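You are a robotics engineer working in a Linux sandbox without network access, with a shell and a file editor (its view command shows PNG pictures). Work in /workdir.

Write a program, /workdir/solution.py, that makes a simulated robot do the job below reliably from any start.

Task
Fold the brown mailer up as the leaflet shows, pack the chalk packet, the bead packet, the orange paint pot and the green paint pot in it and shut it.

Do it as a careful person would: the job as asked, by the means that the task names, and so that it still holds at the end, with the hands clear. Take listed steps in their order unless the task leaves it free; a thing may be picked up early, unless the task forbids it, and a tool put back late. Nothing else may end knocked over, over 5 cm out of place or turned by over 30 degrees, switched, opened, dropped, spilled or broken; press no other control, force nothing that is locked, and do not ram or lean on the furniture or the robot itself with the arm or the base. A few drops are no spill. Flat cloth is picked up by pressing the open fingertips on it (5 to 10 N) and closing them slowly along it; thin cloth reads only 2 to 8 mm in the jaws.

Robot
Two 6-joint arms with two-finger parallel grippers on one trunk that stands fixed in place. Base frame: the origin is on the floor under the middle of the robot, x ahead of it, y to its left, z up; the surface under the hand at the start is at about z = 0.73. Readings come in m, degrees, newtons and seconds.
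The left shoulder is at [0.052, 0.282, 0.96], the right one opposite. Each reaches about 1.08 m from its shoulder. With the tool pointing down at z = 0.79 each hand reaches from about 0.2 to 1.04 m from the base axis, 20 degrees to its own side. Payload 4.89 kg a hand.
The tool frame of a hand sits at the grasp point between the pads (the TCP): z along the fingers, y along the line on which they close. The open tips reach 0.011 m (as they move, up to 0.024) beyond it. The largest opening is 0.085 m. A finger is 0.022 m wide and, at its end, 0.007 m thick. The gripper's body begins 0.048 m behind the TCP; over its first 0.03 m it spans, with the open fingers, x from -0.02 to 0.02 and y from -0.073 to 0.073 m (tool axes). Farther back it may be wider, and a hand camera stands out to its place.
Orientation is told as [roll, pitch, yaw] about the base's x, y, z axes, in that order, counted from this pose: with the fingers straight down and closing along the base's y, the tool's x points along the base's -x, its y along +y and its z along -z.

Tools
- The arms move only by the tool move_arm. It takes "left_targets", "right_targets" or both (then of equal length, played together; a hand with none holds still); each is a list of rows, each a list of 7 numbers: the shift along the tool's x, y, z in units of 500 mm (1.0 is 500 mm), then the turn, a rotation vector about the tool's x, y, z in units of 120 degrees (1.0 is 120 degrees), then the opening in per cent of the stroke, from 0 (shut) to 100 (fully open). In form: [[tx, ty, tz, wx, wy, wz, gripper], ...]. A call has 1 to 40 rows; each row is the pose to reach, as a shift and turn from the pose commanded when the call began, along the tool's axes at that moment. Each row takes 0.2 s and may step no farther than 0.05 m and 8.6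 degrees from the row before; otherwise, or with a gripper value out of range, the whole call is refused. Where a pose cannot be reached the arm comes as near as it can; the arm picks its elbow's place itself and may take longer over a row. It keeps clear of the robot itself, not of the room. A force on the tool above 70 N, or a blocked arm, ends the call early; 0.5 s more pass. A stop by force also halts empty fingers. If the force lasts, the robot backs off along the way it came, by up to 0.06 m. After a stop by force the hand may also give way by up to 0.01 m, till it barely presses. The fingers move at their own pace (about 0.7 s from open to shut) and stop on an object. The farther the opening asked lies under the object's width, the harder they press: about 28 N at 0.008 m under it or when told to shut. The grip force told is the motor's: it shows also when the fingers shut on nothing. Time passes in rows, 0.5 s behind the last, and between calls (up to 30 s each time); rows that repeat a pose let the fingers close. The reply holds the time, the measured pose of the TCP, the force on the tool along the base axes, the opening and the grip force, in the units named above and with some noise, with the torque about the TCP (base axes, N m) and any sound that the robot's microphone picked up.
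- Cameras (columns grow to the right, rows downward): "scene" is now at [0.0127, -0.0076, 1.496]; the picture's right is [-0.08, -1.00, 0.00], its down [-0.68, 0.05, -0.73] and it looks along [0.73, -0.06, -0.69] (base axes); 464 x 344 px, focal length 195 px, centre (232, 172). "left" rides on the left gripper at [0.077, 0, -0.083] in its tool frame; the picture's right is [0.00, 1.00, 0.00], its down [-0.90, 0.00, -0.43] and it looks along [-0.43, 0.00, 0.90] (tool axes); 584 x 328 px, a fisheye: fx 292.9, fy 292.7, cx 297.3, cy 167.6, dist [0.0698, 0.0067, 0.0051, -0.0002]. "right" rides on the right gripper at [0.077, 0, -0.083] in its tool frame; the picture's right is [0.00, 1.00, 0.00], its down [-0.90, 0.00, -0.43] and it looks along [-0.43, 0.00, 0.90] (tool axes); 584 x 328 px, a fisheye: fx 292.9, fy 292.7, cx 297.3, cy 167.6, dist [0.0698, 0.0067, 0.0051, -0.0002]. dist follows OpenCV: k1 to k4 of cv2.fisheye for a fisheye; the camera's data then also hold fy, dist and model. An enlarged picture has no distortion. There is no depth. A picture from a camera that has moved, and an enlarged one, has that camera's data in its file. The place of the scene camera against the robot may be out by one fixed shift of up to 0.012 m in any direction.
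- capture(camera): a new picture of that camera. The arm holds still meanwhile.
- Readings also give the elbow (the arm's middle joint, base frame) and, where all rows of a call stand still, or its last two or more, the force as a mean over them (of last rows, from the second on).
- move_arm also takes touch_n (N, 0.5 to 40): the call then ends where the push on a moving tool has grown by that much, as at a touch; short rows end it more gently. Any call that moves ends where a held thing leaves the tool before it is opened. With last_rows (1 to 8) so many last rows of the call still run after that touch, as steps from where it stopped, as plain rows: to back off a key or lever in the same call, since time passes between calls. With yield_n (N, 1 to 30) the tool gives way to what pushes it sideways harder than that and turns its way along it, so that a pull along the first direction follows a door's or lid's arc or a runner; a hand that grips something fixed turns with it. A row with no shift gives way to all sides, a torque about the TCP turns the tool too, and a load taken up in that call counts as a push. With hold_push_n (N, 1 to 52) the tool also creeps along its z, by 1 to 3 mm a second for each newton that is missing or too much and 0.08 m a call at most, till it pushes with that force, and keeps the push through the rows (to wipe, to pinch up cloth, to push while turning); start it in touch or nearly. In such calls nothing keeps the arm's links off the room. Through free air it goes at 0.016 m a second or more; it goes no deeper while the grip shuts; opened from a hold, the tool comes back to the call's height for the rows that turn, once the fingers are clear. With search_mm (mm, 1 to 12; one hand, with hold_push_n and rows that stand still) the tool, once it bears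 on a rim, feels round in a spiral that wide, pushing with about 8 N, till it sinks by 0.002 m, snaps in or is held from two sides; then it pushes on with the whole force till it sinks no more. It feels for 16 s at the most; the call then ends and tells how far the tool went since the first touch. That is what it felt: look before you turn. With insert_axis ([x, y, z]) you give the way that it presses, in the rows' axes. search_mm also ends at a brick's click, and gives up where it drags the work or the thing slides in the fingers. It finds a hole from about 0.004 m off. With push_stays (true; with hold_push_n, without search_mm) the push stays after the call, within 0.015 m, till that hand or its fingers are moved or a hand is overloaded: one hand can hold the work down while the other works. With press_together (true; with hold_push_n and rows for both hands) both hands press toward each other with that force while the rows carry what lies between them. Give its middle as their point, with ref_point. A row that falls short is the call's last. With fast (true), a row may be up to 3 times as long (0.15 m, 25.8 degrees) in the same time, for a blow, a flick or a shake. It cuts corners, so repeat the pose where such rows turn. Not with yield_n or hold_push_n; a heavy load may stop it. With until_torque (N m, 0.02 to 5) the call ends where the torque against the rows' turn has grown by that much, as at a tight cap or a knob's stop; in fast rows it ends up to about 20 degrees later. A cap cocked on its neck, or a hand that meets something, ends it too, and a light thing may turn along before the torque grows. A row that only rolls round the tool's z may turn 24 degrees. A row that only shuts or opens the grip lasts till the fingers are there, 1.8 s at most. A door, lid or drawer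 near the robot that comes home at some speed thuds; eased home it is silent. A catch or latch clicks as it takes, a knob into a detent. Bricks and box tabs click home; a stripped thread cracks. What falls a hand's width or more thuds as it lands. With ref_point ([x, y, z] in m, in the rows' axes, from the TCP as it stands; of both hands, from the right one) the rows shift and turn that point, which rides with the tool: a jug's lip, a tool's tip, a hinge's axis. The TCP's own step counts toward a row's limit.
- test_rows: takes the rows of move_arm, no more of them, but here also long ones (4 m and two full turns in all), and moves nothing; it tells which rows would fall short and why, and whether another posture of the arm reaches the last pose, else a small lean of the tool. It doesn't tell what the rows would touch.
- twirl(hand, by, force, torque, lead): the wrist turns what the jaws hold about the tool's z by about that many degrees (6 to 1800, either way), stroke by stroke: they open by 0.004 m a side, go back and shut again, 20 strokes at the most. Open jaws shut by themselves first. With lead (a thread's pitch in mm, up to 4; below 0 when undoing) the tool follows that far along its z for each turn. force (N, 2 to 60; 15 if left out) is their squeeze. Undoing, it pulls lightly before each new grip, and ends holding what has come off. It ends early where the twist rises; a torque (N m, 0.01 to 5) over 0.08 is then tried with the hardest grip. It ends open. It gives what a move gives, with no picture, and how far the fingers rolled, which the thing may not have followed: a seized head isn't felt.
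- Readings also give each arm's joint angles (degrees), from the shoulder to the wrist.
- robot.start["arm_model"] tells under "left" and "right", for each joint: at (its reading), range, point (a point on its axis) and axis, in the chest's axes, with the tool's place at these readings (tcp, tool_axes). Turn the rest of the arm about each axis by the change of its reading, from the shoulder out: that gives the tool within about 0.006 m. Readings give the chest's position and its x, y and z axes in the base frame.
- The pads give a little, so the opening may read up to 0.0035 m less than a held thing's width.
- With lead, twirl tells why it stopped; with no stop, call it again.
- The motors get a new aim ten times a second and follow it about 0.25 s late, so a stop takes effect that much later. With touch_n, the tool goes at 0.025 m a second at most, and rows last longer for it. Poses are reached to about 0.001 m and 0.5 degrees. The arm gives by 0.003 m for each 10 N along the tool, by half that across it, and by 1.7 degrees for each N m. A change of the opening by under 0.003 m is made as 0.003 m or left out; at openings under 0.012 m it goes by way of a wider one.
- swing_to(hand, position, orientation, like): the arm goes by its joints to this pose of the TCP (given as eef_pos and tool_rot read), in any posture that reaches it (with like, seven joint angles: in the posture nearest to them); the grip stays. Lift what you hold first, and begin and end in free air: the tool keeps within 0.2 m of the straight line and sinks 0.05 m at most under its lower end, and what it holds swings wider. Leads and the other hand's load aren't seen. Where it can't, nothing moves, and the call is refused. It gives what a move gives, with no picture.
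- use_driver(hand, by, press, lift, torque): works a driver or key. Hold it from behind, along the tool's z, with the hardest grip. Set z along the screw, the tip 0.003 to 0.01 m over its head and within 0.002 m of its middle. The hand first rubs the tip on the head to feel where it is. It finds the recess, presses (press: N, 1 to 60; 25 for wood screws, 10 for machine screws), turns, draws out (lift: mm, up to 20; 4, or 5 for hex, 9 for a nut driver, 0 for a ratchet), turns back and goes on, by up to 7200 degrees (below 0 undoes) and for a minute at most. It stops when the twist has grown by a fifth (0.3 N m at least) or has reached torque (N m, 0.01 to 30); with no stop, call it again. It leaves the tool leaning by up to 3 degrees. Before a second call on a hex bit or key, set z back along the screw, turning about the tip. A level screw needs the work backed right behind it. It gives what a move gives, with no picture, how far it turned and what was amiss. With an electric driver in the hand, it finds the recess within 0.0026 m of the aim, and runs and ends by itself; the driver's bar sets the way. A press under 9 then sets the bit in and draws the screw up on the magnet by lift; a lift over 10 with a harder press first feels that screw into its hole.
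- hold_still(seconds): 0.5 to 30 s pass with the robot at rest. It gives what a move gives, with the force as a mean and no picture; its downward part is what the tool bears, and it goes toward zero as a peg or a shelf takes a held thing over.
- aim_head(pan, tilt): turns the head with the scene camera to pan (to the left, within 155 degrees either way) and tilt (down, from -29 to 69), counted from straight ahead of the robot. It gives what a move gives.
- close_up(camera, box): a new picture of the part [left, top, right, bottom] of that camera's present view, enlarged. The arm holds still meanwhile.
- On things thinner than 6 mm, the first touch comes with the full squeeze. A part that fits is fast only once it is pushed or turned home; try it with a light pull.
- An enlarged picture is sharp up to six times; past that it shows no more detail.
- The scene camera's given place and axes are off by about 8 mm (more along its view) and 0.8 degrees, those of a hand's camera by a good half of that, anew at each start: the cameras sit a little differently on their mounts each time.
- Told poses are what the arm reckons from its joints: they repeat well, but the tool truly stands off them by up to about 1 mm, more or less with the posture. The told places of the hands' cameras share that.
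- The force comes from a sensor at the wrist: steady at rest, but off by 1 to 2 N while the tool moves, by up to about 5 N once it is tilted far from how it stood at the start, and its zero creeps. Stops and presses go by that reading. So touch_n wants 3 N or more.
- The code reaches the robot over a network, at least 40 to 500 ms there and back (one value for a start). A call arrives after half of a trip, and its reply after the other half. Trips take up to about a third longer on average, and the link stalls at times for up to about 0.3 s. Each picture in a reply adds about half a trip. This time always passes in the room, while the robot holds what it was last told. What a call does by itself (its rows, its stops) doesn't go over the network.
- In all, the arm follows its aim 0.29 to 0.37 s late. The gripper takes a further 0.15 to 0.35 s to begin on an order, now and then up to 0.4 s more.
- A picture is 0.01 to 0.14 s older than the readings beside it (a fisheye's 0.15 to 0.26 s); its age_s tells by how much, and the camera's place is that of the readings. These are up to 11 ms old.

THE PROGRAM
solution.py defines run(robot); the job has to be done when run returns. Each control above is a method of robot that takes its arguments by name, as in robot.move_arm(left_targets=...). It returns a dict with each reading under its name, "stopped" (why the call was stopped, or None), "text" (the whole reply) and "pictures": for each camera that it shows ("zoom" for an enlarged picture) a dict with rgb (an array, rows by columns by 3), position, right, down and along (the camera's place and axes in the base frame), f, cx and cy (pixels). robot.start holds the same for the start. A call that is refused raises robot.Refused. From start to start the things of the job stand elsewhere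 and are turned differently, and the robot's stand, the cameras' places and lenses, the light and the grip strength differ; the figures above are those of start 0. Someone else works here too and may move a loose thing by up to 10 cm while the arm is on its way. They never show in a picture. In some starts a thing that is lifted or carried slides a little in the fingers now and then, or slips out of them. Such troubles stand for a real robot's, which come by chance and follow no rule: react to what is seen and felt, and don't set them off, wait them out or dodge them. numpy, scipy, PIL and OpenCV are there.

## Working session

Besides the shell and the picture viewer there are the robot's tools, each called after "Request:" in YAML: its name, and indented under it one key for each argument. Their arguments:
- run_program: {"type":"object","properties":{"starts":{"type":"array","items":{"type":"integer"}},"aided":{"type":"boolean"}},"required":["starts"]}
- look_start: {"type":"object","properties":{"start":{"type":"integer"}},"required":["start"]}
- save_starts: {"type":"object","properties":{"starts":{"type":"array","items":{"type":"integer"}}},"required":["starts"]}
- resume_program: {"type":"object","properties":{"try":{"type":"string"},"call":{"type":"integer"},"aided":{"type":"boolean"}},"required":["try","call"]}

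Start 0 reads:
time: 0.0
left_eef_pos: [0.6626, 0.2515, 1.011]
left_tool_rot: [-0.1, 0.0, 0.0]
left_wrist_force: [0.0, 0.0, 0.0]
left_wrist_torque: [0.0, 0.0, 0.0]
left_gripper_width: 0.0851
left_finger_force: 0.0
left_joint angles: [3.2, 18.5, 0.0, 87.8, 106.3, 89.9, 3.2]
left_elbow: [0.1939, 0.4048, 1.363]
right_eef_pos: [0.6866, -0.3416, 0.9697]
right_tool_rot: [0.0, 0.0, 0.0]
right_wrist_force: [0.0, 0.0, 0.0]
right_wrist_torque: [0.0, 0.0, 0.0]
right_gripper_width: 0.0851
right_finger_force: 0.1
right_joint angles: [-5.1, 21.1, 0.0, 90.6, 111.6, 90.0, -5.2]
right_elbow: [0.213, -0.427, 1.3568]
chest position: [0.0001, 0.0, 0.96]
chest axes: [[1.0, 0.0004, 0.0], [-0.0004, 1.0, 0.0], [0.0, 0.0, 1.0]]
head pan, tilt: [-4.4, 43.3]
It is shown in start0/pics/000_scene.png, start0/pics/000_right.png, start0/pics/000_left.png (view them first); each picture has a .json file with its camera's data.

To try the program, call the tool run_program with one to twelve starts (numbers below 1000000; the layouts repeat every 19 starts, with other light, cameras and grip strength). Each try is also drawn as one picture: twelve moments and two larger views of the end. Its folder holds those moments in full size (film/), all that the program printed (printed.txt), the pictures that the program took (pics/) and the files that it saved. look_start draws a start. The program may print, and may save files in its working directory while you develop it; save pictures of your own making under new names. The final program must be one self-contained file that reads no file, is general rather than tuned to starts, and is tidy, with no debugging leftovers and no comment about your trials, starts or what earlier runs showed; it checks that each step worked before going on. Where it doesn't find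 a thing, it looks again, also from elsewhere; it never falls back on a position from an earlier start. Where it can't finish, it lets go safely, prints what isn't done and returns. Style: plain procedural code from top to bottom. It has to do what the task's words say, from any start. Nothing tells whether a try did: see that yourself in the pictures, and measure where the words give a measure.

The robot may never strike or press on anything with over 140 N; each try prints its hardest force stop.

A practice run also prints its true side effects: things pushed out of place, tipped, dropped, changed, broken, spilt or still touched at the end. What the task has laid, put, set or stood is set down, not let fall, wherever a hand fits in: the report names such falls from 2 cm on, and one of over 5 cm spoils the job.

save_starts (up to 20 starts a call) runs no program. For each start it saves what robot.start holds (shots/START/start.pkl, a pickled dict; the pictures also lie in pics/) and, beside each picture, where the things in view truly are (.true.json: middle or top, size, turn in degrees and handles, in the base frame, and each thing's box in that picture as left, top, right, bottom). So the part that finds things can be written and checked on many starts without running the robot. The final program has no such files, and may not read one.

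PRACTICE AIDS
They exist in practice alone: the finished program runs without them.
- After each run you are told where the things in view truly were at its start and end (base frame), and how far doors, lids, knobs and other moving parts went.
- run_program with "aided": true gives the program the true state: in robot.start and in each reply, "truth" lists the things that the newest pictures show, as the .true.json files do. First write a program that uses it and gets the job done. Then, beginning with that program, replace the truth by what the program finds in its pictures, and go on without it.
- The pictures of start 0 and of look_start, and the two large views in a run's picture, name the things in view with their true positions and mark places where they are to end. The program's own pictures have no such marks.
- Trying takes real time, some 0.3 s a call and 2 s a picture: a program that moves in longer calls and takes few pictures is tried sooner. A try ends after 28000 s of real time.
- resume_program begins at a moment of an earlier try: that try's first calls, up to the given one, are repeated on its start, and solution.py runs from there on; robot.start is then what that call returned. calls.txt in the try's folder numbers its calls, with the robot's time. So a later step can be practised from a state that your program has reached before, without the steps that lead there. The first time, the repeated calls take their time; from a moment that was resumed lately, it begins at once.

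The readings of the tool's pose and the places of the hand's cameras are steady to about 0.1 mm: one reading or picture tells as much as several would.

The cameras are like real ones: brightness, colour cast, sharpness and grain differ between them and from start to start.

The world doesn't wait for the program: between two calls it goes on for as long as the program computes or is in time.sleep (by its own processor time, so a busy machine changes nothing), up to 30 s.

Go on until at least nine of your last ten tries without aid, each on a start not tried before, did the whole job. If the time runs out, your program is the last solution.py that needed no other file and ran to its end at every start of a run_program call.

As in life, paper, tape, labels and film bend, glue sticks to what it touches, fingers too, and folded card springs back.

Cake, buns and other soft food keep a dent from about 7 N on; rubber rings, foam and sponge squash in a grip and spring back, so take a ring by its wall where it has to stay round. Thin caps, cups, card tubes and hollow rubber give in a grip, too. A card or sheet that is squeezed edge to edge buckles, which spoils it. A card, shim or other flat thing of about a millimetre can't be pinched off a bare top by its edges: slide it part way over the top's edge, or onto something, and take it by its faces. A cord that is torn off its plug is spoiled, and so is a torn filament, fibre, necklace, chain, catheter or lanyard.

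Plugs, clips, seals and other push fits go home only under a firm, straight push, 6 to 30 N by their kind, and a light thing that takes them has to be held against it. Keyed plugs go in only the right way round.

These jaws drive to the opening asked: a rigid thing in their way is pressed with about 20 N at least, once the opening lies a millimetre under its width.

```bash
cd /workdir; ls -laR . | head -50; cat start0/pics/*.json; nproc; free -g; python3 -V; pip list 2>/dev/null
```

```text
.:
total 16
drwxr-xr-x  4 agent agent 4096 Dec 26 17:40 .
drwxr-xr-x 22 root  root  4096 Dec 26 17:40 ..
drwxr-xr-x  2 agent agent 4096 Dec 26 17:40 pics
drwxr-xr-x  3 agent agent 4096 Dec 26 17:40 start0

./pics:
total 8
drwxr-xr-x 2 agent agent 4096 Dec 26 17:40 .
drwxr-xr-x 4 agent agent 4096 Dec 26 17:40 ..

./start0:
total 12
drwxr-xr-x 3 agent agent 4096 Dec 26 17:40 .
drwxr-xr-x 4 agent agent 4096 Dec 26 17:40 ..
drwxr-xr-x 2 agent agent 4096 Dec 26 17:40 pics

./start0/pics:
total 836
drwxr-xr-x 2 agent agent   4096 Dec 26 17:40 .
drwxr-xr-x 3 agent agent   4096 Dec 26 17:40 ..
-rw-r--r-- 1 agent agent    272 Jan  1  1970 000_left.json
-rw-r--r-- 1 agent agent 264435 Jan  1  1970 000_left.png
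-rw-r--r-- 1 agent agent    273 Jan  1  1970 000_right.json
-rw-r--r-- 1 agent agent 316483 Jan  1  1970 000_right.png
-rw-r--r-- 1 agent agent    199 Jan  1  1970 000_scene.json
-rw-r--r-- 1 agent agent 248114 Jan  1  1970 000_scene.png
{"position": [0.5857, 0.2516, 1.0941], "right": [0.0007, 1.0, -0.0006], "down": [0.9029, -0.0003, 0.4298], "along": [0.4298, -0.0009, -0.9029], "f": 292.9, "cx": 297.3, "cy": 167.6, "fy": 292.7, "dist": [0.0698, 0.0067, 0.0051, -0.0002], "model": "fisheye", "age_s": 0.18}{"position": [0.6092, -0.3421, 1.053], "right": [0.0003, 1.0, -0.0003], "down": [0.9032, -0.0001, 0.4292], "along": [0.4292, -0.0004, -0.9032], "f": 292.9, "cx": 297.3, "cy": 167.6, "fy": 292.7, "dist": [0.0698, 0.0067, 0.0051, -0.0002], "model": "fisheye", "age_s": 0.189}{"position": [0.0127, -0.0076, 1.496], "right": [-0.0761, -0.9971, 0.0], "down": [-0.6838, 0.0522, -0.7278], "along": [0.7257, -0.0554, -0.6858], "f": 194.9, "cx": 232.0, "cy": 172.0, "age_s": 0.124}2
               total        used        free      shared  buff/cache   available
Mem:               3           0           3           0           0           3
Swap:              0           0           0
Python 3.13.15
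```

View /workdir/start0/pics/000_scene.png

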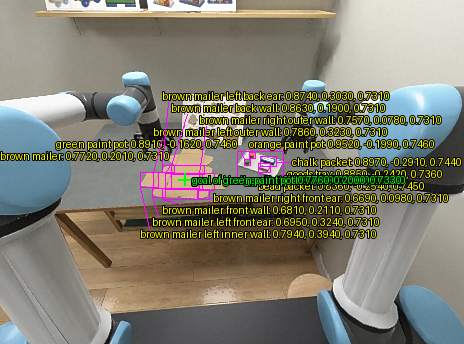

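View /workdir/start0/pics/000_right.png

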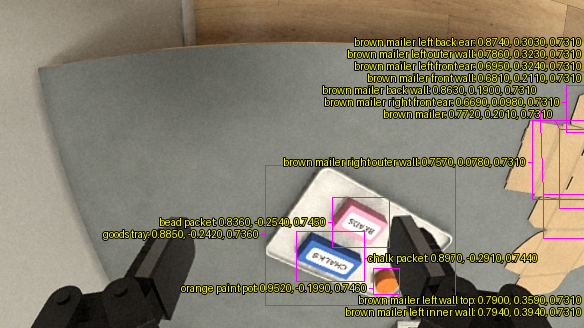

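View /workdir/start0/pics/000_left.png

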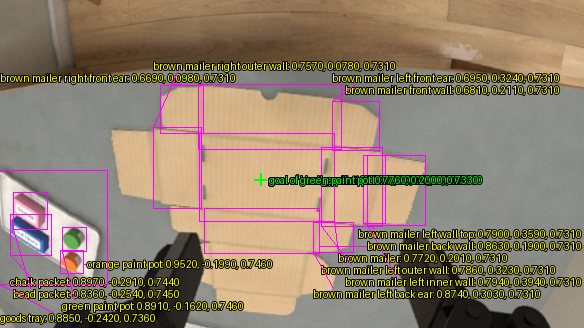

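Request:
save_starts:
  starts: [0,1,2,3,4,5,6,7,8,9,10,11,12,13,14,15,16,17,18]

```text
shots/0: start.pkl, pics/000_scene.true.json, pics/000_right.true.json, pics/000_left.true.json
shots/1: start.pkl, pics/000_scene.true.json, pics/000_right.true.json, pics/000_left.true.json
shots/2: start.pkl, pics/000_scene.true.json, pics/000_right.true.json, pics/000_left.true.json
shots/3: start.pkl, pics/000_scene.true.json, pics/000_right.true.json, pics/000_left.true.json
shots/4: start.pkl, pics/000_scene.true.json, pics/000_right.true.json, pics/000_left.true.json
shots/5: start.pkl, pics/000_scene.true.json, pics/000_right.true.json, pics/000_left.true.json
shots/6: start.pkl, pics/000_scene.true.json, pics/000_right.true.json, pics/000_left.true.json
shots/7: start.pkl, pics/000_scene.true.json, pics/000_right.true.json, pics/000_left.true.json
shots/8: start.pkl, pics/000_scene.true.json, pics/000_right.true.json, pics/000_left.true.json
shots/9: start.pkl, pics/000_scene.true.json, pics/000_right.true.json, pics/000_left.true.json
shots/10: start.pkl, pics/000_scene.true.json, pics/000_right.true.json, pics/000_left.true.json
shots/11: start.pkl, pics/000_scene.true.json, pics/000_right.true.json, pics/000_left.true.json
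shots/12: start.pkl, pics/000_scene.true.json, pics/000_right.true.json, pics/000_left.true.json
shots/13: start.pkl, pics/000_scene.true.json, pics/000_right.true.json, pics/000_left.true.json
shots/14: start.pkl, pics/000_scene.true.json, pics/000_right.true.json, pics/000_left.true.json
shots/15: start.pkl, pics/000_scene.true.json, pics/000_right.true.json, pics/000_left.true.json
shots/16: start.pkl, pics/000_scene.true.json, pics/000_right.true.json, pics/000_left.true.json
shots/17: start.pkl, pics/000_scene.true.json, pics/000_right.true.json, pics/000_left.true.json
shots/18: start.pkl, pics/000_scene.true.json, pics/000_right.true.json, pics/000_left.true.json
```

```bash
cd /workdir; ls -R . | head -60; python3 -c "
import numpy, scipy, cv2, PIL; print(numpy.__version__, scipy.__version__, cv2.__version__, PIL.__version__)"; python3 -c "import matplotlib; print(matplotlib.__version__)"; python3 -c "import mujoco"
```

```text
.:
pics
shots
start0

./pics:

./shots:
0
1
10
11
12
13
14
15
16
17
18
2
3
4
5
6
7
8
9

./shots/0:
pics
start.pkl

./shots/0/pics:
000_left.json
000_left.png
000_left.true.json
000_right.json
000_right.png
000_right.true.json
000_scene.json
000_scene.png
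000_scene.true.json

./shots/1:
pics
start.pkl

./shots/1/pics:
000_left.json
000_left.png
000_left.true.json
000_right.json
000_right.png
000_right.true.json
000_scene.json
000_scene.png
000_scene.true.json

./shots/10:
pics
2.3.5 1.16.1 4.12.0 12.3.0Traceback (most recent call last):
  File "<string>", line 1, in <module>
    import matplotlib; print(matplotlib.__version__)
    ^^^^^^^^^^^^^^^^^
ModuleNotFoundError: No module named 'matplotlib'
```

```bash
cd /workdir; cat shots/0/pics/000_scene.true.json; echo; python3 -c "
import pickle
d=pickle.load(open('shots/0/start.pkl','rb'))
for k,v in d.items():
    if k!='pictures': print(k,':',v)
for k,v in d['pictures'].items(): print(k,{a:(b if a!='rgb' else b.shape) for a,b in v.items()})
"
python3 -c "
from PIL import Image
for c in ['scene','left','right']:
    im=Image.open(f'/workdir/shots/0/pics/000_{c}.png'); im.resize((im.width*3,im.height*3),Image.LANCZOS).save(f'/tmp/{c}.png')
"
```

```text
{"time_s": 0.0, "things": [{"name": "brown mailer", "centre": [0.772, 0.201, 0.731], "size": [0.181, 0.118, 0.003], "yaw": -97.0, "tilt": 0, "foot_top_z": [0.73, 0.733], "box": [165, 173, 202, 189]}, {"name": "chalk packet", "centre": [0.897, -0.291, 0.744], "size": [0.04, 0.086, 0.02], "yaw": 149.0, "tilt": 0, "foot_top_z": [0.734, 0.754], "box": [260, 156, 276, 166]}, {"name": "brown mailer inside", "top": [0.776, 0.2, 0.733], "size": [0.137, 0.091], "yaw": -97.0}, {"name": "bead packet", "centre": [0.836, -0.254, 0.745], "size": [0.04, 0.062, 0.022], "yaw": 149.0, "tilt": 0, "foot_top_z": [0.734, 0.756], "box": [258, 163, 270, 172]}, {"name": "orange paint pot", "centre": [0.952, -0.199, 0.746], "size": [0.035, 0.035, 0.024], "yaw": 149.0, "tilt": 0, "foot_top_z": [0.734, 0.758], "box": [249, 152, 255, 158]}, {"name": "green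 paint pot", "centre": [0.891, -0.162, 0.746], "size": [0.035, 0.035, 0.024], "yaw": 149.0, "tilt": 0, "foot_top_z": [0.734, 0.758], "box": [244, 159, 250, 165]}, {"name": "brown mailer front wall", "centre": [0.681, 0.211, 0.731], "moves": "turns", "axis": [0.11, 0.99, 0.0], "pivot": [0.713, 0.208, 0.731], "now": 0.0, "shut_open": [90.0, 0.0], "box": [162, 188, 198, 199]}, {"name": "brown mailer left front ear", "centre": [0.695, 0.324, 0.731], "handles": [[0.701, 0.344, 0.731]], "moves": "turns", "axis": [0.99, -0.11, 0.0], "pivot": [0.69, 0.298, 0.731], "now": -0.0, "shut_open": [90.0, 0.0], "box": [152, 188, 165, 197]}, {"name": "brown mailer left outer wall", "centre": [0.786, 0.323, 0.731], "moves": "turns", "axis": [0.99, -0.11, 0.0], "pivot": [0.782, 0.291, 0.731], "now": -0.0, "shut_open": [90.0, 0.0], "box": [153, 172, 171, 188]}, {"name": "brown mailer right front ear", "centre": [0.669, 0.098, 0.731], "handles": [[0.67, 0.077, 0.731]], "moves": "turns", "axis": [-0.99, 0.11, 0.0], "pivot": [0.67, 0.125, 0.731], "now": -0.0, "shut_open": [90.0, 0.0], "box": [197, 189, 209, 199]}, {"name": "goods tray", "centre": [0.885, -0.242, 0.736], "size": [0.16, 0.24, 0.012], "yaw": 149.0, "tilt": 0, "foot_top_z": [0.73, 0.742], "box": [237, 151, 283, 178]}, {"name": "brown mailer left wall top", "centre": [0.79, 0.359, 0.731], "moves": "turns", "axis": [0.99, -0.11, 0.0], "pivot": [0.789, 0.356, 0.731], "now": 0.0, "shut_open": [90.0, 0.0]}, {"name": "brown mailer left inner wall", "centre": [0.794, 0.394, 0.731], "handles": [[0.797, 0.418, 0.731]], "moves": "turns", "axis": [0.99, -0.11, 0.0], "pivot": [0.79, 0.362, 0.731], "now": 0.0, "shut_open": [90.0, 0.0], "box": [140, 172, 158, 187]}, {"name": "brown mailer right outer wall", "centre": [0.757, 0.078, 0.731], "moves":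 "turns", "axis": [-0.99, 0.11, 0.0], "pivot": [0.761, 0.111, 0.731], "now": -0.0, "shut_open": [90.0, 0.0], "box": [199, 173, 214, 190]}, {"name": "brown mailer back wall", "centre": [0.863, 0.19, 0.731], "moves": "turns", "axis": [-0.11, -0.99, 0.0], "pivot": [0.83, 0.194, 0.731], "now": -0.0, "shut_open": [90.0, 0.0], "box": [171, 165, 204, 174]}, {"name": "brown mailer left back ear", "centre": [0.874, 0.303, 0.731], "handles": [[0.873, 0.324, 0.731]], "moves": "turns", "axis": [0.99, -0.11, 0.0], "pivot": [0.873, 0.277, 0.731], "now": 0.0, "shut_open": [90.0, 0.0], "box": [162, 165, 174, 172]}]}
stopped : None
text : time: 0.0
left_eef_pos: [0.6626, 0.2515, 1.011]
left_tool_rot: [-0.1, 0.0, 0.0]
left_wrist_force: [0.0, 0.0, 0.0]
left_wrist_torque: [0.0, 0.0, 0.0]
left_gripper_width: 0.0851
left_finger_force: 0.0
left_joint angles: [3.2, 18.5, 0.0, 87.8, 106.3, 89.9, 3.2]
left_elbow: [0.1939, 0.4048, 1.363]
right_eef_pos: [0.6866, -0.3416, 0.9697]
right_tool_rot: [0.0, 0.0, 0.0]
right_wrist_force: [0.0, 0.0, 0.0]
right_wrist_torque: [0.0, 0.0, 0.0]
right_gripper_width: 0.0851
right_finger_force: 0.1
right_joint angles: [-5.1, 21.1, 0.0, 90.6, 111.6, 90.0, -5.2]
right_elbow: [0.213, -0.427, 1.3568]
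chest position: [0.0001, 0.0, 0.96]
chest axes: [[1.0, 0.0004, 0.0], [-0.0004, 1.0, 0.0], [0.0, 0.0, 1.0]]
head pan, tilt: [-4.4, 43.3]
time : 0.0
left_eef_pos : [0.6626, 0.2515, 1.011]
left_tool_rot : [-0.1, 0.0, 0.0]
left_wrist_force : [0.0, 0.0, 0.0]
left_wrist_torque : [0.0, 0.0, 0.0]
left_gripper_width : 0.0851
left_finger_force : 0.0
left_joint angles : [3.2, 18.5, 0.0, 87.8, 106.3, 89.9, 3.2]
left_elbow : [0.1939, 0.4048, 1.363]
right_eef_pos : [0.6866, -0.3416, 0.9697]
right_tool_rot : [0.0, 0.0, 0.0]
right_wrist_force : [0.0, 0.0, 0.0]
right_wrist_torque : [0.0, 0.0, 0.0]
right_gripper_width : 0.0851
right_finger_force : 0.1
right_joint angles : [-5.1, 21.1, 0.0, 90.6, 111.6, 90.0, -5.2]
right_elbow : [0.213, -0.427, 1.3568]
chest position : [0.0001, 0.0, 0.96]
chest axes : [[1.0, 0.0004, 0.0], [-0.0004, 1.0, 0.0], [0.0, 0.0, 1.0]]
head pan, tilt : [-4.4, 43.3]
arm_model : {'left': {'at': [3.25, 18.51, 0.0, 87.78, 106.3, 89.95, 3.23], 'range': [[-170.0, 170.0], [-95.0, 112.0], [0.0, 0.0], [2.0, 164.0], [-66.0, 273.0], [-170.0, 170.0], [-175.0, 175.0]], 'point': [[0.06, 0.42, 0.0], [0.0522, 0.2822, 0.0], [0.0522, 0.2822, 0.0], [0.1943, 0.4054, 0.403], [0.57, 0.384, 0.293], [0.5628, 0.2572, 0.293], [0.6626, 0.2515, 0.193]], 'axis': [[0.0, 0.0, -1.0], [0.0567, 0.9984, 0.0], [0.0, 0.0, 0.0], [0.0567, 0.9984, 0.0], [-0.0567, -0.9984, 0.0], [0.9984, -0.0567, 0.0], [0.0, 0.0009, 1.0]], 'slides': [False, False, False, False, False, False, False], 'tcp': [0.6626, 0.2514, 0.051], 'tool_axes': [[-1.0, 0.0003, 0.0], [0.0003, 1.0, -0.0009], [0.0, -0.0009, -1.0]]}, 'right': {'at': [-5.14, 21.07, 0.0, 90.58, 111.62, 90.03, -5.15], 'range': [[-170.0, 170.0], [-95.0, 112.0], [0.0, 0.0], [2.0, 164.0], [-66.0, 273.0], [-170.0, 170.0], [-175.0, 175.0]], 'point': [[0.06, -0.42, 0.0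], [0.0724, -0.2826, 0.0], [0.0724, -0.2826, 0.0], [0.2128, -0.4267, 0.3966], [0.5757, -0.4594, 0.2519], [0.5871, -0.3329, 0.2519], [0.6866, -0.3419, 0.1519]], 'axis': [[0.0, 0.0, 1.0], [0.0896, 0.996, 0.0], [0.0, 0.0, 0.0], [0.0896, 0.996, 0.0], [-0.0896, -0.996, 0.0], [-0.996, 0.0896, 0.0006], [-0.0006, -0.0004, -1.0]], 'slides': [False, False, False, False, False, False, False], 'tcp': [0.6865, -0.342, 0.0098], 'tool_axes': [[-1.0, -0.0002, 0.0006], [-0.0002, 1.0, -0.0004], [-0.0006, -0.0004, -1.0]]}}
scene {'position': array([ 0.0127, -0.0076,  1.496 ]), 'right': array([-0.0761, -0.9971,  0.    ]), 'down': array([-0.6838,  0.0522, -0.7278]), 'along': array([ 0.7257, -0.0554, -0.6858]), 'f': 194.9, 'cx': 232.0, 'cy': 172.0, 'age_s': 0.124, 'rgb': (344, 464, 3)}
right {'position': array([ 0.6092, -0.3421,  1.053 ]), 'right': array([ 3.e-04,  1.e+00, -3.e-04]), 'down': array([ 9.032e-01, -1.000e-04,  4.292e-01]), 'along': array([ 4.292e-01, -4.000e-04, -9.032e-01]), 'f': 292.9, 'cx': 297.3, 'cy': 167.6, 'fy': 292.7, 'dist': array([ 0.0698,  0.0067,  0.0051, -0.0002]), 'model': 'fisheye', 'age_s': 0.189, 'rgb': (328, 584, 3)}
left {'position': array([0.5857, 0.2516, 1.0941]), 'right': array([ 7.e-04,  1.e+00, -6.e-04]), 'down': array([ 9.029e-01, -3.000e-04,  4.298e-01]), 'along': array([ 4.298e-01, -9.000e-04, -9.029e-01]), 'f': 292.9, 'cx': 297.3, 'cy': 167.6, 'fy': 292.7, 'dist': array([ 0.0698,  0.0067,  0.0051, -0.0002]), 'model': 'fisheye', 'age_s': 0.18, 'rgb': (328, 584, 3)}
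```

View /tmp/scene.png

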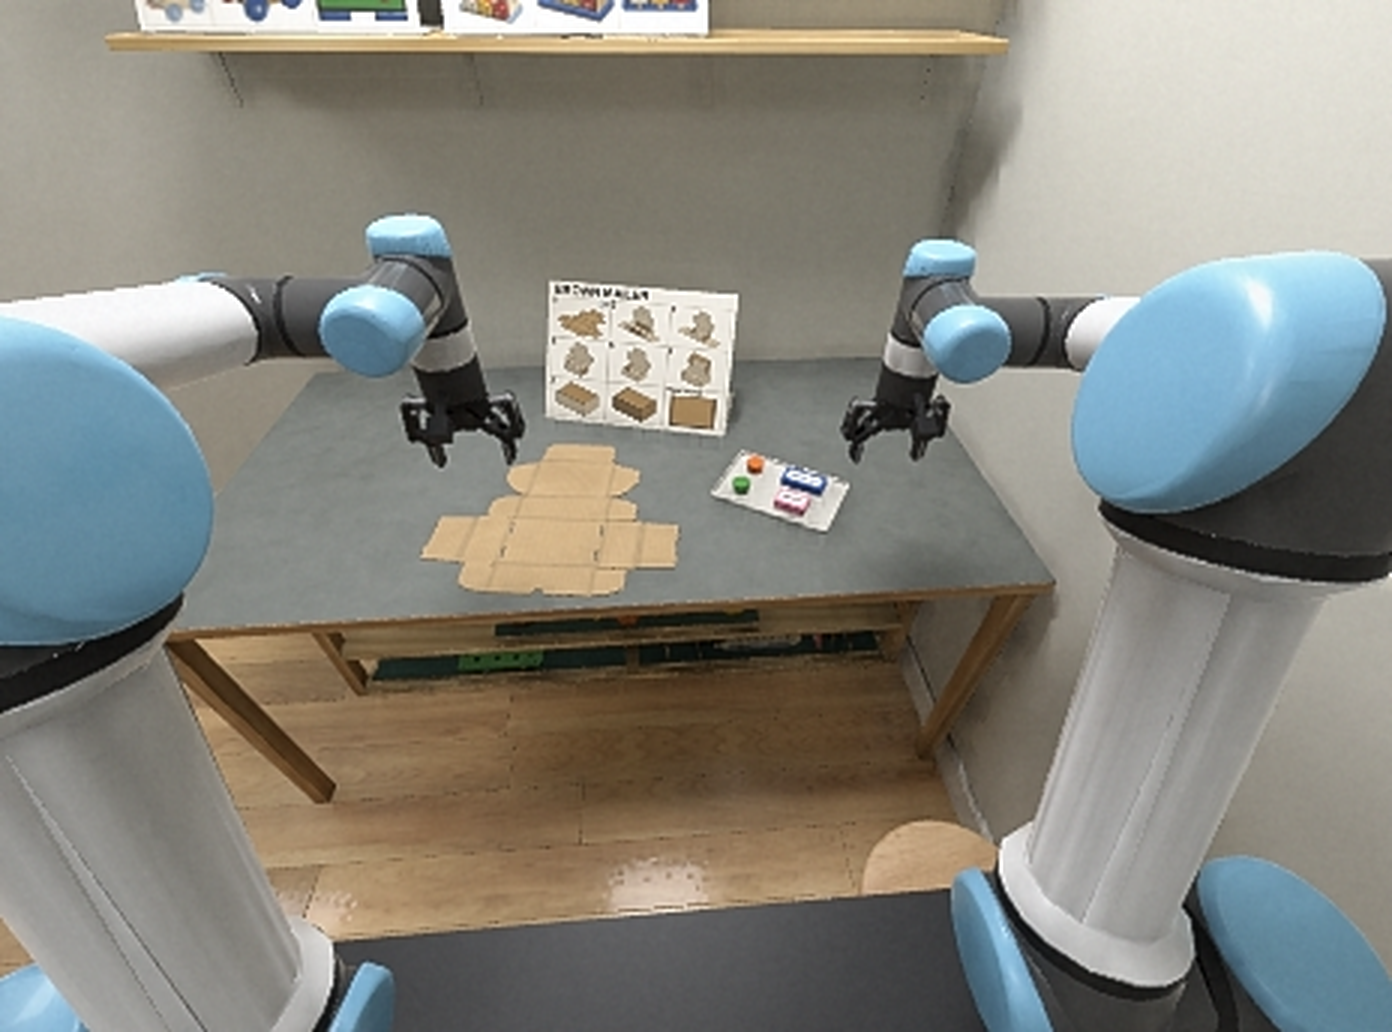

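View /tmp/left.png

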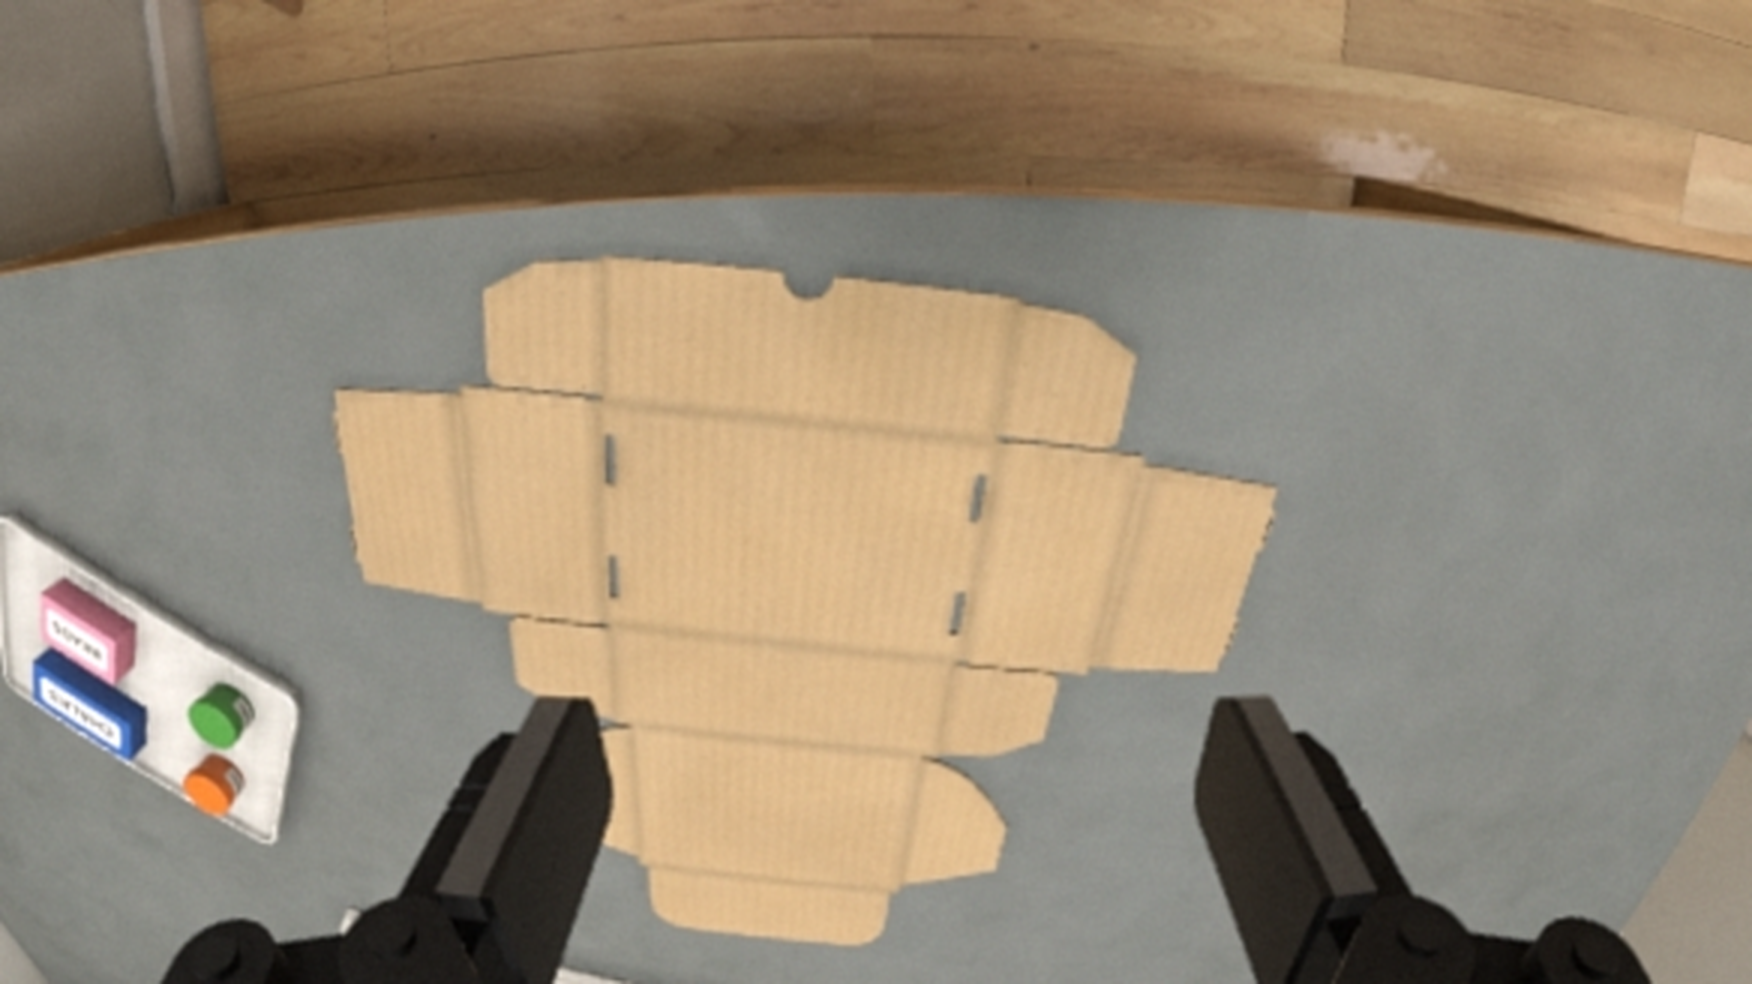

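```bash
cd /workdir; python3 -c "
from PIL import Image, ImageDraw
W=Image.new('RGB',(464*4,260*5))
for i in range(19):
    im=Image.open(f'shots/{i}/pics/000_scene.png').crop((116,70,348,200+30)).resize((464,260+60),Image.LANCZOS).crop((0,30,464,290)); ImageDraw.Draw(im).text((5,5),str(i),fill='red'); W.paste(im,((i%4)*464,(i//4)*260))
W.save('/tmp/all.png')
"
python3 - <<'E'
import json,pickle
for i in range(19):
    T={}
    for c in ['scene','left','right']:
        for t in json.load(open(f'/workdir/shots/{i}/pics/000_{c}.true.json'))['things']: T[t['name']]=t
    d=pickle.load(open(f'/workdir/shots/{i}/start.pkl','rb'))
    print(i,d['left_eef_pos'],d['right_eef_pos'],d['chest position'],d['head pan, tilt'])
    for n,t in T.items():
        if 'pivot' not in t: print('   ',n,t.get('centre',t.get('top')),t.get('size'),t.get('yaw'))
    if i==0 or i==1:
      for n,t in T.items():
        if 'pivot' in t: print('      ',t)
E
cat > solution.py <<'E'
from PIL import Image
def run(robot):
    r=robot.close_up(camera='scene',box=[175,88,255,148])
    Image.fromarray(r['pictures']['zoom']['rgb']).save('leaf.png')
    print(r['text'])
    for i,b in enumerate([[180,92,215,120],[205,92,250,125],[180,112,215,145],[205,115,250,148]]):
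        r=robot.close_up(camera='scene',box=b)
    print([a for a in dir(robot)])
E
```

```text
0 [0.6626, 0.2515, 1.011] [0.6866, -0.3416, 0.9697] [0.0001, 0.0, 0.96] [-4.4, 43.3]
    brown mailer [0.772, 0.201, 0.731] [0.181, 0.118, 0.003] -97.0
    chalk packet [0.897, -0.291, 0.744] [0.04, 0.086, 0.02] 149.0
    brown mailer inside [0.776, 0.2, 0.733] [0.137, 0.091] -97.0
    bead packet [0.836, -0.254, 0.745] [0.04, 0.062, 0.022] 149.0
    orange paint pot [0.952, -0.199, 0.746] [0.035, 0.035, 0.024] 149.0
    green paint pot [0.891, -0.162, 0.746] [0.035, 0.035, 0.024] 149.0
    goods tray [0.885, -0.242, 0.736] [0.16, 0.24, 0.012] 149.0
       {'name': 'brown mailer front wall', 'centre': [0.681, 0.211, 0.731], 'moves': 'turns', 'axis': [0.11, 0.99, 0.0], 'pivot': [0.713, 0.208, 0.731], 'now': 0.0, 'shut_open': [90.0, 0.0], 'box': [586, 89, 655, 148]}
       {'name': 'brown mailer left front ear', 'centre': [0.695, 0.324, 0.731], 'handles': [[0.701, 0.344, 0.731]], 'moves': 'turns', 'axis': [0.99, -0.11, 0.0], 'pivot': [0.69, 0.298, 0.731], 'now': -0.0, 'shut_open': [90.0, 0.0], 'box': [639, 112, 663, 149]}
       {'name': 'brown mailer left outer wall', 'centre': [0.786, 0.323, 0.731], 'moves': 'turns', 'axis': [0.99, -0.11, 0.0], 'pivot': [0.782, 0.291, 0.731], 'now': -0.0, 'shut_open': [90.0, 0.0], 'box': [614, 144, 655, 205]}
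       {'name': 'brown mailer right front ear', 'centre': [0.669, 0.098, 0.731], 'handles': [[0.67, 0.077, 0.731]], 'moves': 'turns', 'axis': [-0.99, 0.11, 0.0], 'pivot': [0.67, 0.125, 0.731], 'now': -0.0, 'shut_open': [90.0, 0.0], 'box': [566, 85, 606, 132]}
       {'name': 'brown mailer left wall top', 'centre': [0.79, 0.359, 0.731], 'moves': 'turns', 'axis': [0.99, -0.11, 0.0], 'pivot': [0.789, 0.356, 0.731], 'now': 0.0, 'shut_open': [90.0, 0.0], 'box': [630, 151, 655, 203]}
       {'name': 'brown mailer left inner wall', 'centre': [0.794, 0.394, 0.731], 'handles': [[0.797, 0.418, 0.731]], 'moves': 'turns', 'axis': [0.99, -0.11, 0.0], 'pivot': [0.79, 0.362, 0.731], 'now': 0.0, 'shut_open': [90.0, 0.0], 'box': [631, 152, 666, 204]}
       {'name': 'brown mailer right outer wall', 'centre': [0.757, 0.078, 0.731], 'moves': 'turns', 'axis': [-0.99, 0.11, 0.0], 'pivot': [0.761, 0.111, 0.731], 'now': -0.0, 'shut_open': [90.0, 0.0], 'box': [532, 120, 589, 199]}
       {'name': 'brown mailer back wall', 'centre': [0.863, 0.19, 0.731], 'moves': 'turns', 'axis': [-0.11, -0.99, 0.0], 'pivot': [0.83, 0.194, 0.731], 'now': -0.0, 'shut_open': [90.0, 0.0], 'box': [543, 194, 613, 238]}
       {'name': 'brown mailer left back ear', 'centre': [0.874, 0.303, 0.731], 'handles': [[0.873, 0.324, 0.731]], 'moves': 'turns', 'axis': [0.99, -0.11, 0.0], 'pivot': [0.873, 0.277, 0.731], 'now': 0.0, 'shut_open': [90.0, 0.0], 'box': [598, 202, 625, 229]}
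1 [0.5539, 0.0875, 1.0668] [0.5244, -0.3626, 0.9693] [-0.0, 0.0001, 0.9601] [-4.5, 48.2]
    brown mailer [0.638, 0.123, 0.731] [0.181, 0.118, 0.003] -106.0
    chalk packet [0.779, -0.358, 0.744] [0.04, 0.086, 0.02] 170.0
    brown mailer inside [0.642, 0.122, 0.733] [0.137, 0.091] -106.0
    bead packet [0.708, -0.346, 0.745] [0.04, 0.062, 0.022] 170.0
    orange paint pot [0.796, -0.253, 0.746] [0.035, 0.035, 0.024] 170.0
    green paint pot [0.725, -0.241, 0.746] [0.035, 0.035, 0.024] 170.0
    goods tray [0.749, -0.318, 0.736] [0.16, 0.24, 0.012] 170.0
       {'name': 'brown mailer right front ear', 'centre': [0.521, 0.038, 0.731], 'handles': [[0.519, 0.017, 0.731]], 'moves': 'turns', 'axis': [-0.96, 0.27, 0.0], 'pivot': [0.526, 0.064, 0.731], 'now': -0.0, 'shut_open': [90.0, 0.0], 'box': [557, 91, 600, 138]}
       {'name': 'brown mailer front wall', 'centre': [0.55, 0.148, 0.731], 'moves': 'turns', 'axis': [0.27, 0.96, 0.0], 'pivot': [0.581, 0.139, 0.731], 'now': 0.0, 'shut_open': [90.0, 0.0], 'box': [575, 96, 646, 169]}
       {'name': 'brown mailer right outer wall', 'centre': [0.605, 0.004, 0.731], 'moves': 'turns', 'axis': [-0.96, 0.27, 0.0], 'pivot': [0.614, 0.036, 0.731], 'now': -0.0, 'shut_open': [90.0, 0.0], 'box': [511, 121, 577, 208]}
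       {'name': 'brown mailer right wall top', 'centre': [0.595, -0.03, 0.731], 'moves': 'turns', 'axis': [-0.96, 0.27, 0.0], 'pivot': [0.596, -0.027, 0.731], 'now': 0.0, 'shut_open': [90.0, 0.0], 'box': [512, 123, 552, 196]}
       {'name': 'brown mailer right inner wall', 'centre': [0.586, -0.064, 0.731], 'handles': [[0.579, -0.088, 0.731]], 'moves': 'turns', 'axis': [-0.96, 0.27, 0.0], 'pivot': [0.594, -0.033, 0.731], 'now': 0.0, 'shut_open': [90.0, 0.0], 'box': [481, 110, 550, 196]}
       {'name': 'brown mailer right back ear', 'centre': [0.694, -0.011, 0.731], 'handles': [[0.685, -0.029, 0.731]], 'moves': 'turns', 'axis': [-0.96, 0.27, 0.0], 'pivot': [0.703, 0.014, 0.731], 'now': 0.0, 'shut_open': [90.0, 0.0], 'box': [501, 200, 540, 239]}
       {'name': 'brown mailer left front ear', 'centre': [0.582, 0.257, 0.731], 'handles': [[0.591, 0.276, 0.731]], 'moves': 'turns', 'axis': [0.96, -0.27, 0.0], 'pivot': [0.573, 0.232, 0.731], 'now': -0.0, 'shut_open': [90.0, 0.0], 'box': [628, 135, 652, 174]}
       {'name': 'brown mailer back wall', 'centre': [0.726, 0.099, 0.731], 'moves': 'turns', 'axis': [-0.27, -0.96, 0.0], 'pivot': [0.695, 0.107, 0.731], 'now': -0.0, 'shut_open': [90.0, 0.0], 'box': [517, 202, 594, 258]}
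       {'name': 'brown mailer left outer wall', 'centre': [0.671, 0.242, 0.731], 'moves': 'turns', 'axis': [0.96, -0.27, 0.0], 'pivot': [0.662, 0.211, 0.731], 'now': -0.0, 'shut_open': [90.0, 0.0], 'box': [593, 168, 642, 231]}
2 [0.5667, 0.2122, 0.9864] [0.5661, -0.3087, 1.023] [-0.0001, -0.0003, 0.9602] [-0.7, 45.3]
    brown mailer [0.717, 0.169, 0.731] [0.181, 0.118, 0.003] -63.0
    chalk packet [0.72, -0.248, 0.744] [0.04, 0.086, 0.02] 110.0
    brown mailer inside [0.721, 0.171, 0.733] [0.137, 0.091] -63.0
    bead packet [0.695, -0.18, 0.745] [0.04, 0.062, 0.022] 110.0
    orange paint pot [0.82, -0.21, 0.746] [0.035, 0.035, 0.024] 110.0
    green paint pot [0.795, -0.143, 0.746] [0.035, 0.035, 0.024] 110.0
    goods tray [0.74, -0.202, 0.736] [0.16, 0.24, 0.012] 110.0
3 [0.6625, 0.1318, 0.9945] [0.5354, -0.3997, 1.0366] [0.0001, -0.0001, 0.9598] [-2.5, 50.1]
    brown mailer [0.571, 0.035, 0.731] [0.181, 0.118, 0.003] -106.0
    chalk packet [0.808, -0.257, 0.744] [0.04, 0.086, 0.02] -118.0
    brown mailer inside [0.575, 0.034, 0.733] [0.137, 0.091] -106.0
    bead packet [0.775, -0.321, 0.745] [0.04, 0.062, 0.022] -118.0
    orange paint pot [0.713, -0.208, 0.746] [0.035, 0.035, 0.024] -118.0
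    green paint pot [0.68, -0.271, 0.746] [0.035, 0.035, 0.024] -118.0
4 [0.6083, 0.1563, 1.0364] [0.5114, -0.3988, 1.0528] [-0.0, 0.0, 0.9601] [-11.6, 45.9]
    brown mailer [0.758, 0.037, 0.731] [0.181, 0.118, 0.003] -55.0
    chalk packet [0.825, -0.253, 0.744] [0.04, 0.086, 0.02] -71.0
    brown mailer inside [0.761, 0.039, 0.733] [0.137, 0.091] -55.0
    bead packet [0.848, -0.321, 0.745] [0.04, 0.062, 0.022] -71.0
    orange paint pot [0.724, -0.288, 0.746] [0.035, 0.035, 0.024] -71.0
    green paint pot [0.747, -0.356, 0.746] [0.035, 0.035, 0.024] -71.0
5 [0.6768, 0.1273, 0.9817] [0.5936, -0.3171, 0.9768] [0.0002, 0.0001, 0.9601] [-5.8, 47.0]
    brown mailer [0.695, 0.1, 0.731] [0.181, 0.118, 0.003] -115.0
    chalk packet [0.82, -0.215, 0.744] [0.04, 0.086, 0.02] -108.0
    brown mailer inside [0.698, 0.099, 0.733] [0.137, 0.091] -115.0
    bead packet [0.797, -0.284, 0.745] [0.04, 0.062, 0.022] -108.0
    orange paint pot [0.718, -0.182, 0.746] [0.035, 0.035, 0.024] -108.0
    green paint pot [0.695, -0.25, 0.746] [0.035, 0.035, 0.024] -108.0
6 [0.6208, 0.1966, 1.0231] [0.5639, -0.3317, 1.069] [0.0001, -0.0001, 0.96] [-1.8, 47.7]
    brown mailer [0.699, 0.2, 0.731] [0.181, 0.118, 0.003] -112.0
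    chalk packet [0.764, -0.253, 0.744] [0.04, 0.086, 0.02] -155.0
    brown mailer inside [0.703, 0.198, 0.733] [0.137, 0.091] -112.0
    bead packet [0.699, -0.283, 0.745] [0.04, 0.062, 0.022] -155.0
    orange paint pot [0.719, -0.156, 0.746] [0.035, 0.035, 0.024] -155.0
    green paint pot [0.654, -0.186, 0.746] [0.035, 0.035, 0.024] -155.0
7 [0.5442, 0.1357, 1.051] [0.523, -0.447, 0.9872] [-0.0, 0.0001, 0.9599] [-4.7, 45.5]
    brown mailer [0.75, 0.01, 0.731] [0.181, 0.118, 0.003] -69.0
    chalk packet [0.807, -0.269, 0.744] [0.04, 0.086, 0.02] -100.0
    brown mailer inside [0.754, 0.011, 0.733] [0.137, 0.091] -69.0
    bead packet [0.795, -0.34, 0.745] [0.04, 0.062, 0.022] -100.0
    orange paint pot [0.702, -0.251, 0.746] [0.035, 0.035, 0.024] -100.0
    green paint pot [0.69, -0.322, 0.746] [0.035, 0.035, 0.024] -100.0
    goods tray [0.767, -0.299, 0.736] [0.16, 0.24, 0.012] -100.0
8 [0.5655, 0.281, 1.0574] [0.5212, -0.206, 1.0241] [0.0, -0.0001, 0.96] [-6.5, 33.1]
    brown mailer [0.844, 0.274, 0.731] [0.181, 0.118, 0.003] 66.0
    chalk packet [0.841, -0.173, 0.744] [0.04, 0.086, 0.02] 171.0
    brown mailer inside [0.84, 0.276, 0.733] [0.137, 0.091] 66.0
    bead packet [0.77, -0.161, 0.745] [0.04, 0.062, 0.022] 171.0
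    orange paint pot [0.858, -0.067, 0.746] [0.035, 0.035, 0.024] 171.0
    green paint pot [0.787, -0.056, 0.746] [0.035, 0.035, 0.024] 171.0
    goods tray [0.811, -0.133, 0.736] [0.16, 0.24, 0.012] 171.0
9 [0.5506, 0.106, 1.067] [0.6344, -0.3546, 0.9696] [-0.0002, 0.0001, 0.9601] [-0.3, 47.3]
    brown mailer [0.711, 0.11, 0.731] [0.181, 0.118, 0.003] -57.0
    chalk packet [0.706, -0.196, 0.744] [0.04, 0.086, 0.02] -29.0
    brown mailer inside [0.714, 0.112, 0.733] [0.137, 0.091] -57.0
    bead packet [0.769, -0.231, 0.745] [0.04, 0.062, 0.022] -29.0
    orange paint pot [0.654, -0.29, 0.746] [0.035, 0.035, 0.024] -29.0
    green paint pot [0.717, -0.325, 0.746] [0.035, 0.035, 0.024] -29.0
    goods tray [0.72, -0.244, 0.736] [0.16, 0.24, 0.012] -29.0
10 [0.6903, 0.2522, 1.0129] [0.6102, -0.3451, 1.0145] [-0.0001, 0.0001, 0.96] [-2.5, 44.4]
    brown mailer [0.778, 0.18, 0.731] [0.181, 0.118, 0.003] -62.0
    chalk packet [0.816, -0.256, 0.744] [0.04, 0.086, 0.02] -162.0
    brown mailer inside [0.782, 0.182, 0.733] [0.137, 0.091] -62.0
    bead packet [0.748, -0.278, 0.745] [0.04, 0.062, 0.022] -162.0
    orange paint pot [0.783, -0.154, 0.746] [0.035, 0.035, 0.024] -162.0
    green paint pot [0.715, -0.176, 0.746] [0.035, 0.035, 0.024] -162.0
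    goods tray [0.771, -0.233, 0.736] [0.16, 0.24, 0.012] -162.0
11 [0.7071, 0.2637, 0.9772] [0.6134, -0.2867, 1.0499] [0.0001, -0.0, 0.9601] [0.5, 46.5]
    brown mailer [0.736, 0.191, 0.731] [0.181, 0.118, 0.003] -32.0
    chalk packet [0.754, -0.178, 0.744] [0.04, 0.086, 0.02] 174.0
    brown mailer inside [0.738, 0.195, 0.733] [0.137, 0.091] -32.0
    bead packet [0.682, -0.171, 0.745] [0.04, 0.062, 0.022] 174.0
    orange paint pot [0.765, -0.071, 0.746] [0.035, 0.035, 0.024] 174.0
    green paint pot [0.693, -0.064, 0.746] [0.035, 0.035, 0.024] 174.0
12 [0.6725, 0.288, 1.0534] [0.586, -0.3031, 1.0037] [0.0, -0.0, 0.9601] [13.2, 39.7]
    brown mailer [0.705, 0.172, 0.731] [0.181, 0.118, 0.003] -117.0
    chalk packet [0.798, -0.174, 0.744] [0.04, 0.086, 0.02] 86.0
    brown mailer inside [0.709, 0.171, 0.733] [0.137, 0.091] -117.0
    bead packet [0.804, -0.102, 0.745] [0.04, 0.062, 0.022] 86.0
    orange paint pot [0.905, -0.182, 0.746] [0.035, 0.035, 0.024] 86.0
    green paint pot [0.911, -0.111, 0.746] [0.035, 0.035, 0.024] 86.0
    goods tray [0.836, -0.141, 0.736] [0.16, 0.24, 0.012] 86.0
13 [0.7068, 0.2794, 1.0025] [0.5617, -0.3336, 1.0293] [0.0, 0.0002, 0.9599] [2.6, 47.2]
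    brown mailer [0.721, 0.202, 0.731] [0.181, 0.118, 0.003] -124.0
    chalk packet [0.666, -0.164, 0.744] [0.04, 0.086, 0.02] 8.0
    brown mailer inside [0.725, 0.2, 0.733] [0.137, 0.091] -124.0
    bead packet [0.737, -0.154, 0.745] [0.04, 0.062, 0.022] 8.0
    orange paint pot [0.681, -0.27, 0.746] [0.035, 0.035, 0.024] 8.0
    green paint pot [0.752, -0.26, 0.746] [0.035, 0.035, 0.024] 8.0
14 [0.5488, 0.1137, 1.0336] [0.6336, -0.352, 1.0329] [0.0001, -0.0, 0.96] [-6.3, 45.9]
    brown mailer [0.719, 0.107, 0.731] [0.181, 0.118, 0.003] -72.0
    chalk packet [0.878, -0.277, 0.744] [0.04, 0.086, 0.02] 173.0
    brown mailer inside [0.723, 0.108, 0.733] [0.137, 0.091] -72.0
    bead packet [0.807, -0.269, 0.745] [0.04, 0.062, 0.022] 173.0
    orange paint pot [0.891, -0.171, 0.746] [0.035, 0.035, 0.024] 173.0
    green paint pot [0.819, -0.163, 0.746] [0.035, 0.035, 0.024] 173.0
    goods tray [0.847, -0.238, 0.736] [0.16, 0.24, 0.012] 173.0
15 [0.5516, 0.0963, 1.0178] [0.6533, -0.465, 1.0127] [-0.0001, 0.0, 0.9601] [-18.5, 43.4]
    brown mailer [0.722, 0.073, 0.731] [0.181, 0.118, 0.003] -119.0
    chalk packet [0.804, -0.35, 0.744] [0.04, 0.086, 0.02] 131.0
    brown mailer inside [0.726, 0.071, 0.733] [0.137, 0.091] -119.0
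    bead packet [0.757, -0.295, 0.745] [0.04, 0.062, 0.022] 131.0
    orange paint pot [0.885, -0.28, 0.746] [0.035, 0.035, 0.024] 131.0
    green paint pot [0.838, -0.226, 0.746] [0.035, 0.035, 0.024] 131.0
    goods tray [0.807, -0.3, 0.736] [0.16, 0.24, 0.012] 131.0
16 [0.5449, 0.1304, 1.0373] [0.6367, -0.3279, 1.0096] [-0.0001, 0.0, 0.9601] [-4.0, 46.6]
    brown mailer [0.691, 0.141, 0.731] [0.181, 0.118, 0.003] -128.0
    chalk packet [0.737, -0.285, 0.744] [0.04, 0.086, 0.02] 71.0
    brown mailer inside [0.694, 0.138, 0.733] [0.137, 0.091] -128.0
    bead packet [0.761, -0.217, 0.745] [0.04, 0.062, 0.022] 71.0
    orange paint pot [0.839, -0.32, 0.746] [0.035, 0.035, 0.024] 71.0
    green paint pot [0.862, -0.252, 0.746] [0.035, 0.035, 0.024] 71.0
    goods tray [0.782, -0.263, 0.736] [0.16, 0.24, 0.012] 71.0
17 [0.5681, 0.2053, 1.0042] [0.5189, -0.2127, 1.0702] [-0.0001, -0.0, 0.96] [-8.6, 40.9]
    brown mailer [0.696, 0.162, 0.731] [0.181, 0.118, 0.003] -93.0
    chalk packet [0.723, -0.224, 0.744] [0.04, 0.086, 0.02] 45.0
    brown mailer inside [0.7, 0.162, 0.733] [0.137, 0.091] -93.0
    bead packet [0.774, -0.173, 0.745] [0.04, 0.062, 0.022] 45.0
    orange paint pot [0.799, -0.299, 0.746] [0.035, 0.035, 0.024] 45.0
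    green paint pot [0.85, -0.249, 0.746] [0.035, 0.035, 0.024] 45.0
18 [0.5877, 0.2642, 0.9949] [0.6501, -0.3826, 1.0572] [-0.0, -0.0001, 0.9599] [-4.5, 44.1]
    brown mailer [0.787, 0.187, 0.731] [0.181, 0.118, 0.003] -69.0
    chalk packet [0.886, -0.292, 0.744] [0.04, 0.086, 0.02] 161.0
    brown mailer inside [0.791, 0.188, 0.733] [0.137, 0.091] -69.0
    bead packet [0.818, -0.268, 0.745] [0.04, 0.062, 0.022] 161.0
    orange paint pot [0.921, -0.191, 0.746] [0.035, 0.035, 0.024] 161.0
    green paint pot [0.853, -0.167, 0.746] [0.035, 0.035, 0.024] 161.0
    goods tray [0.863, -0.247, 0.736] [0.16, 0.24, 0.012] 161.0
```

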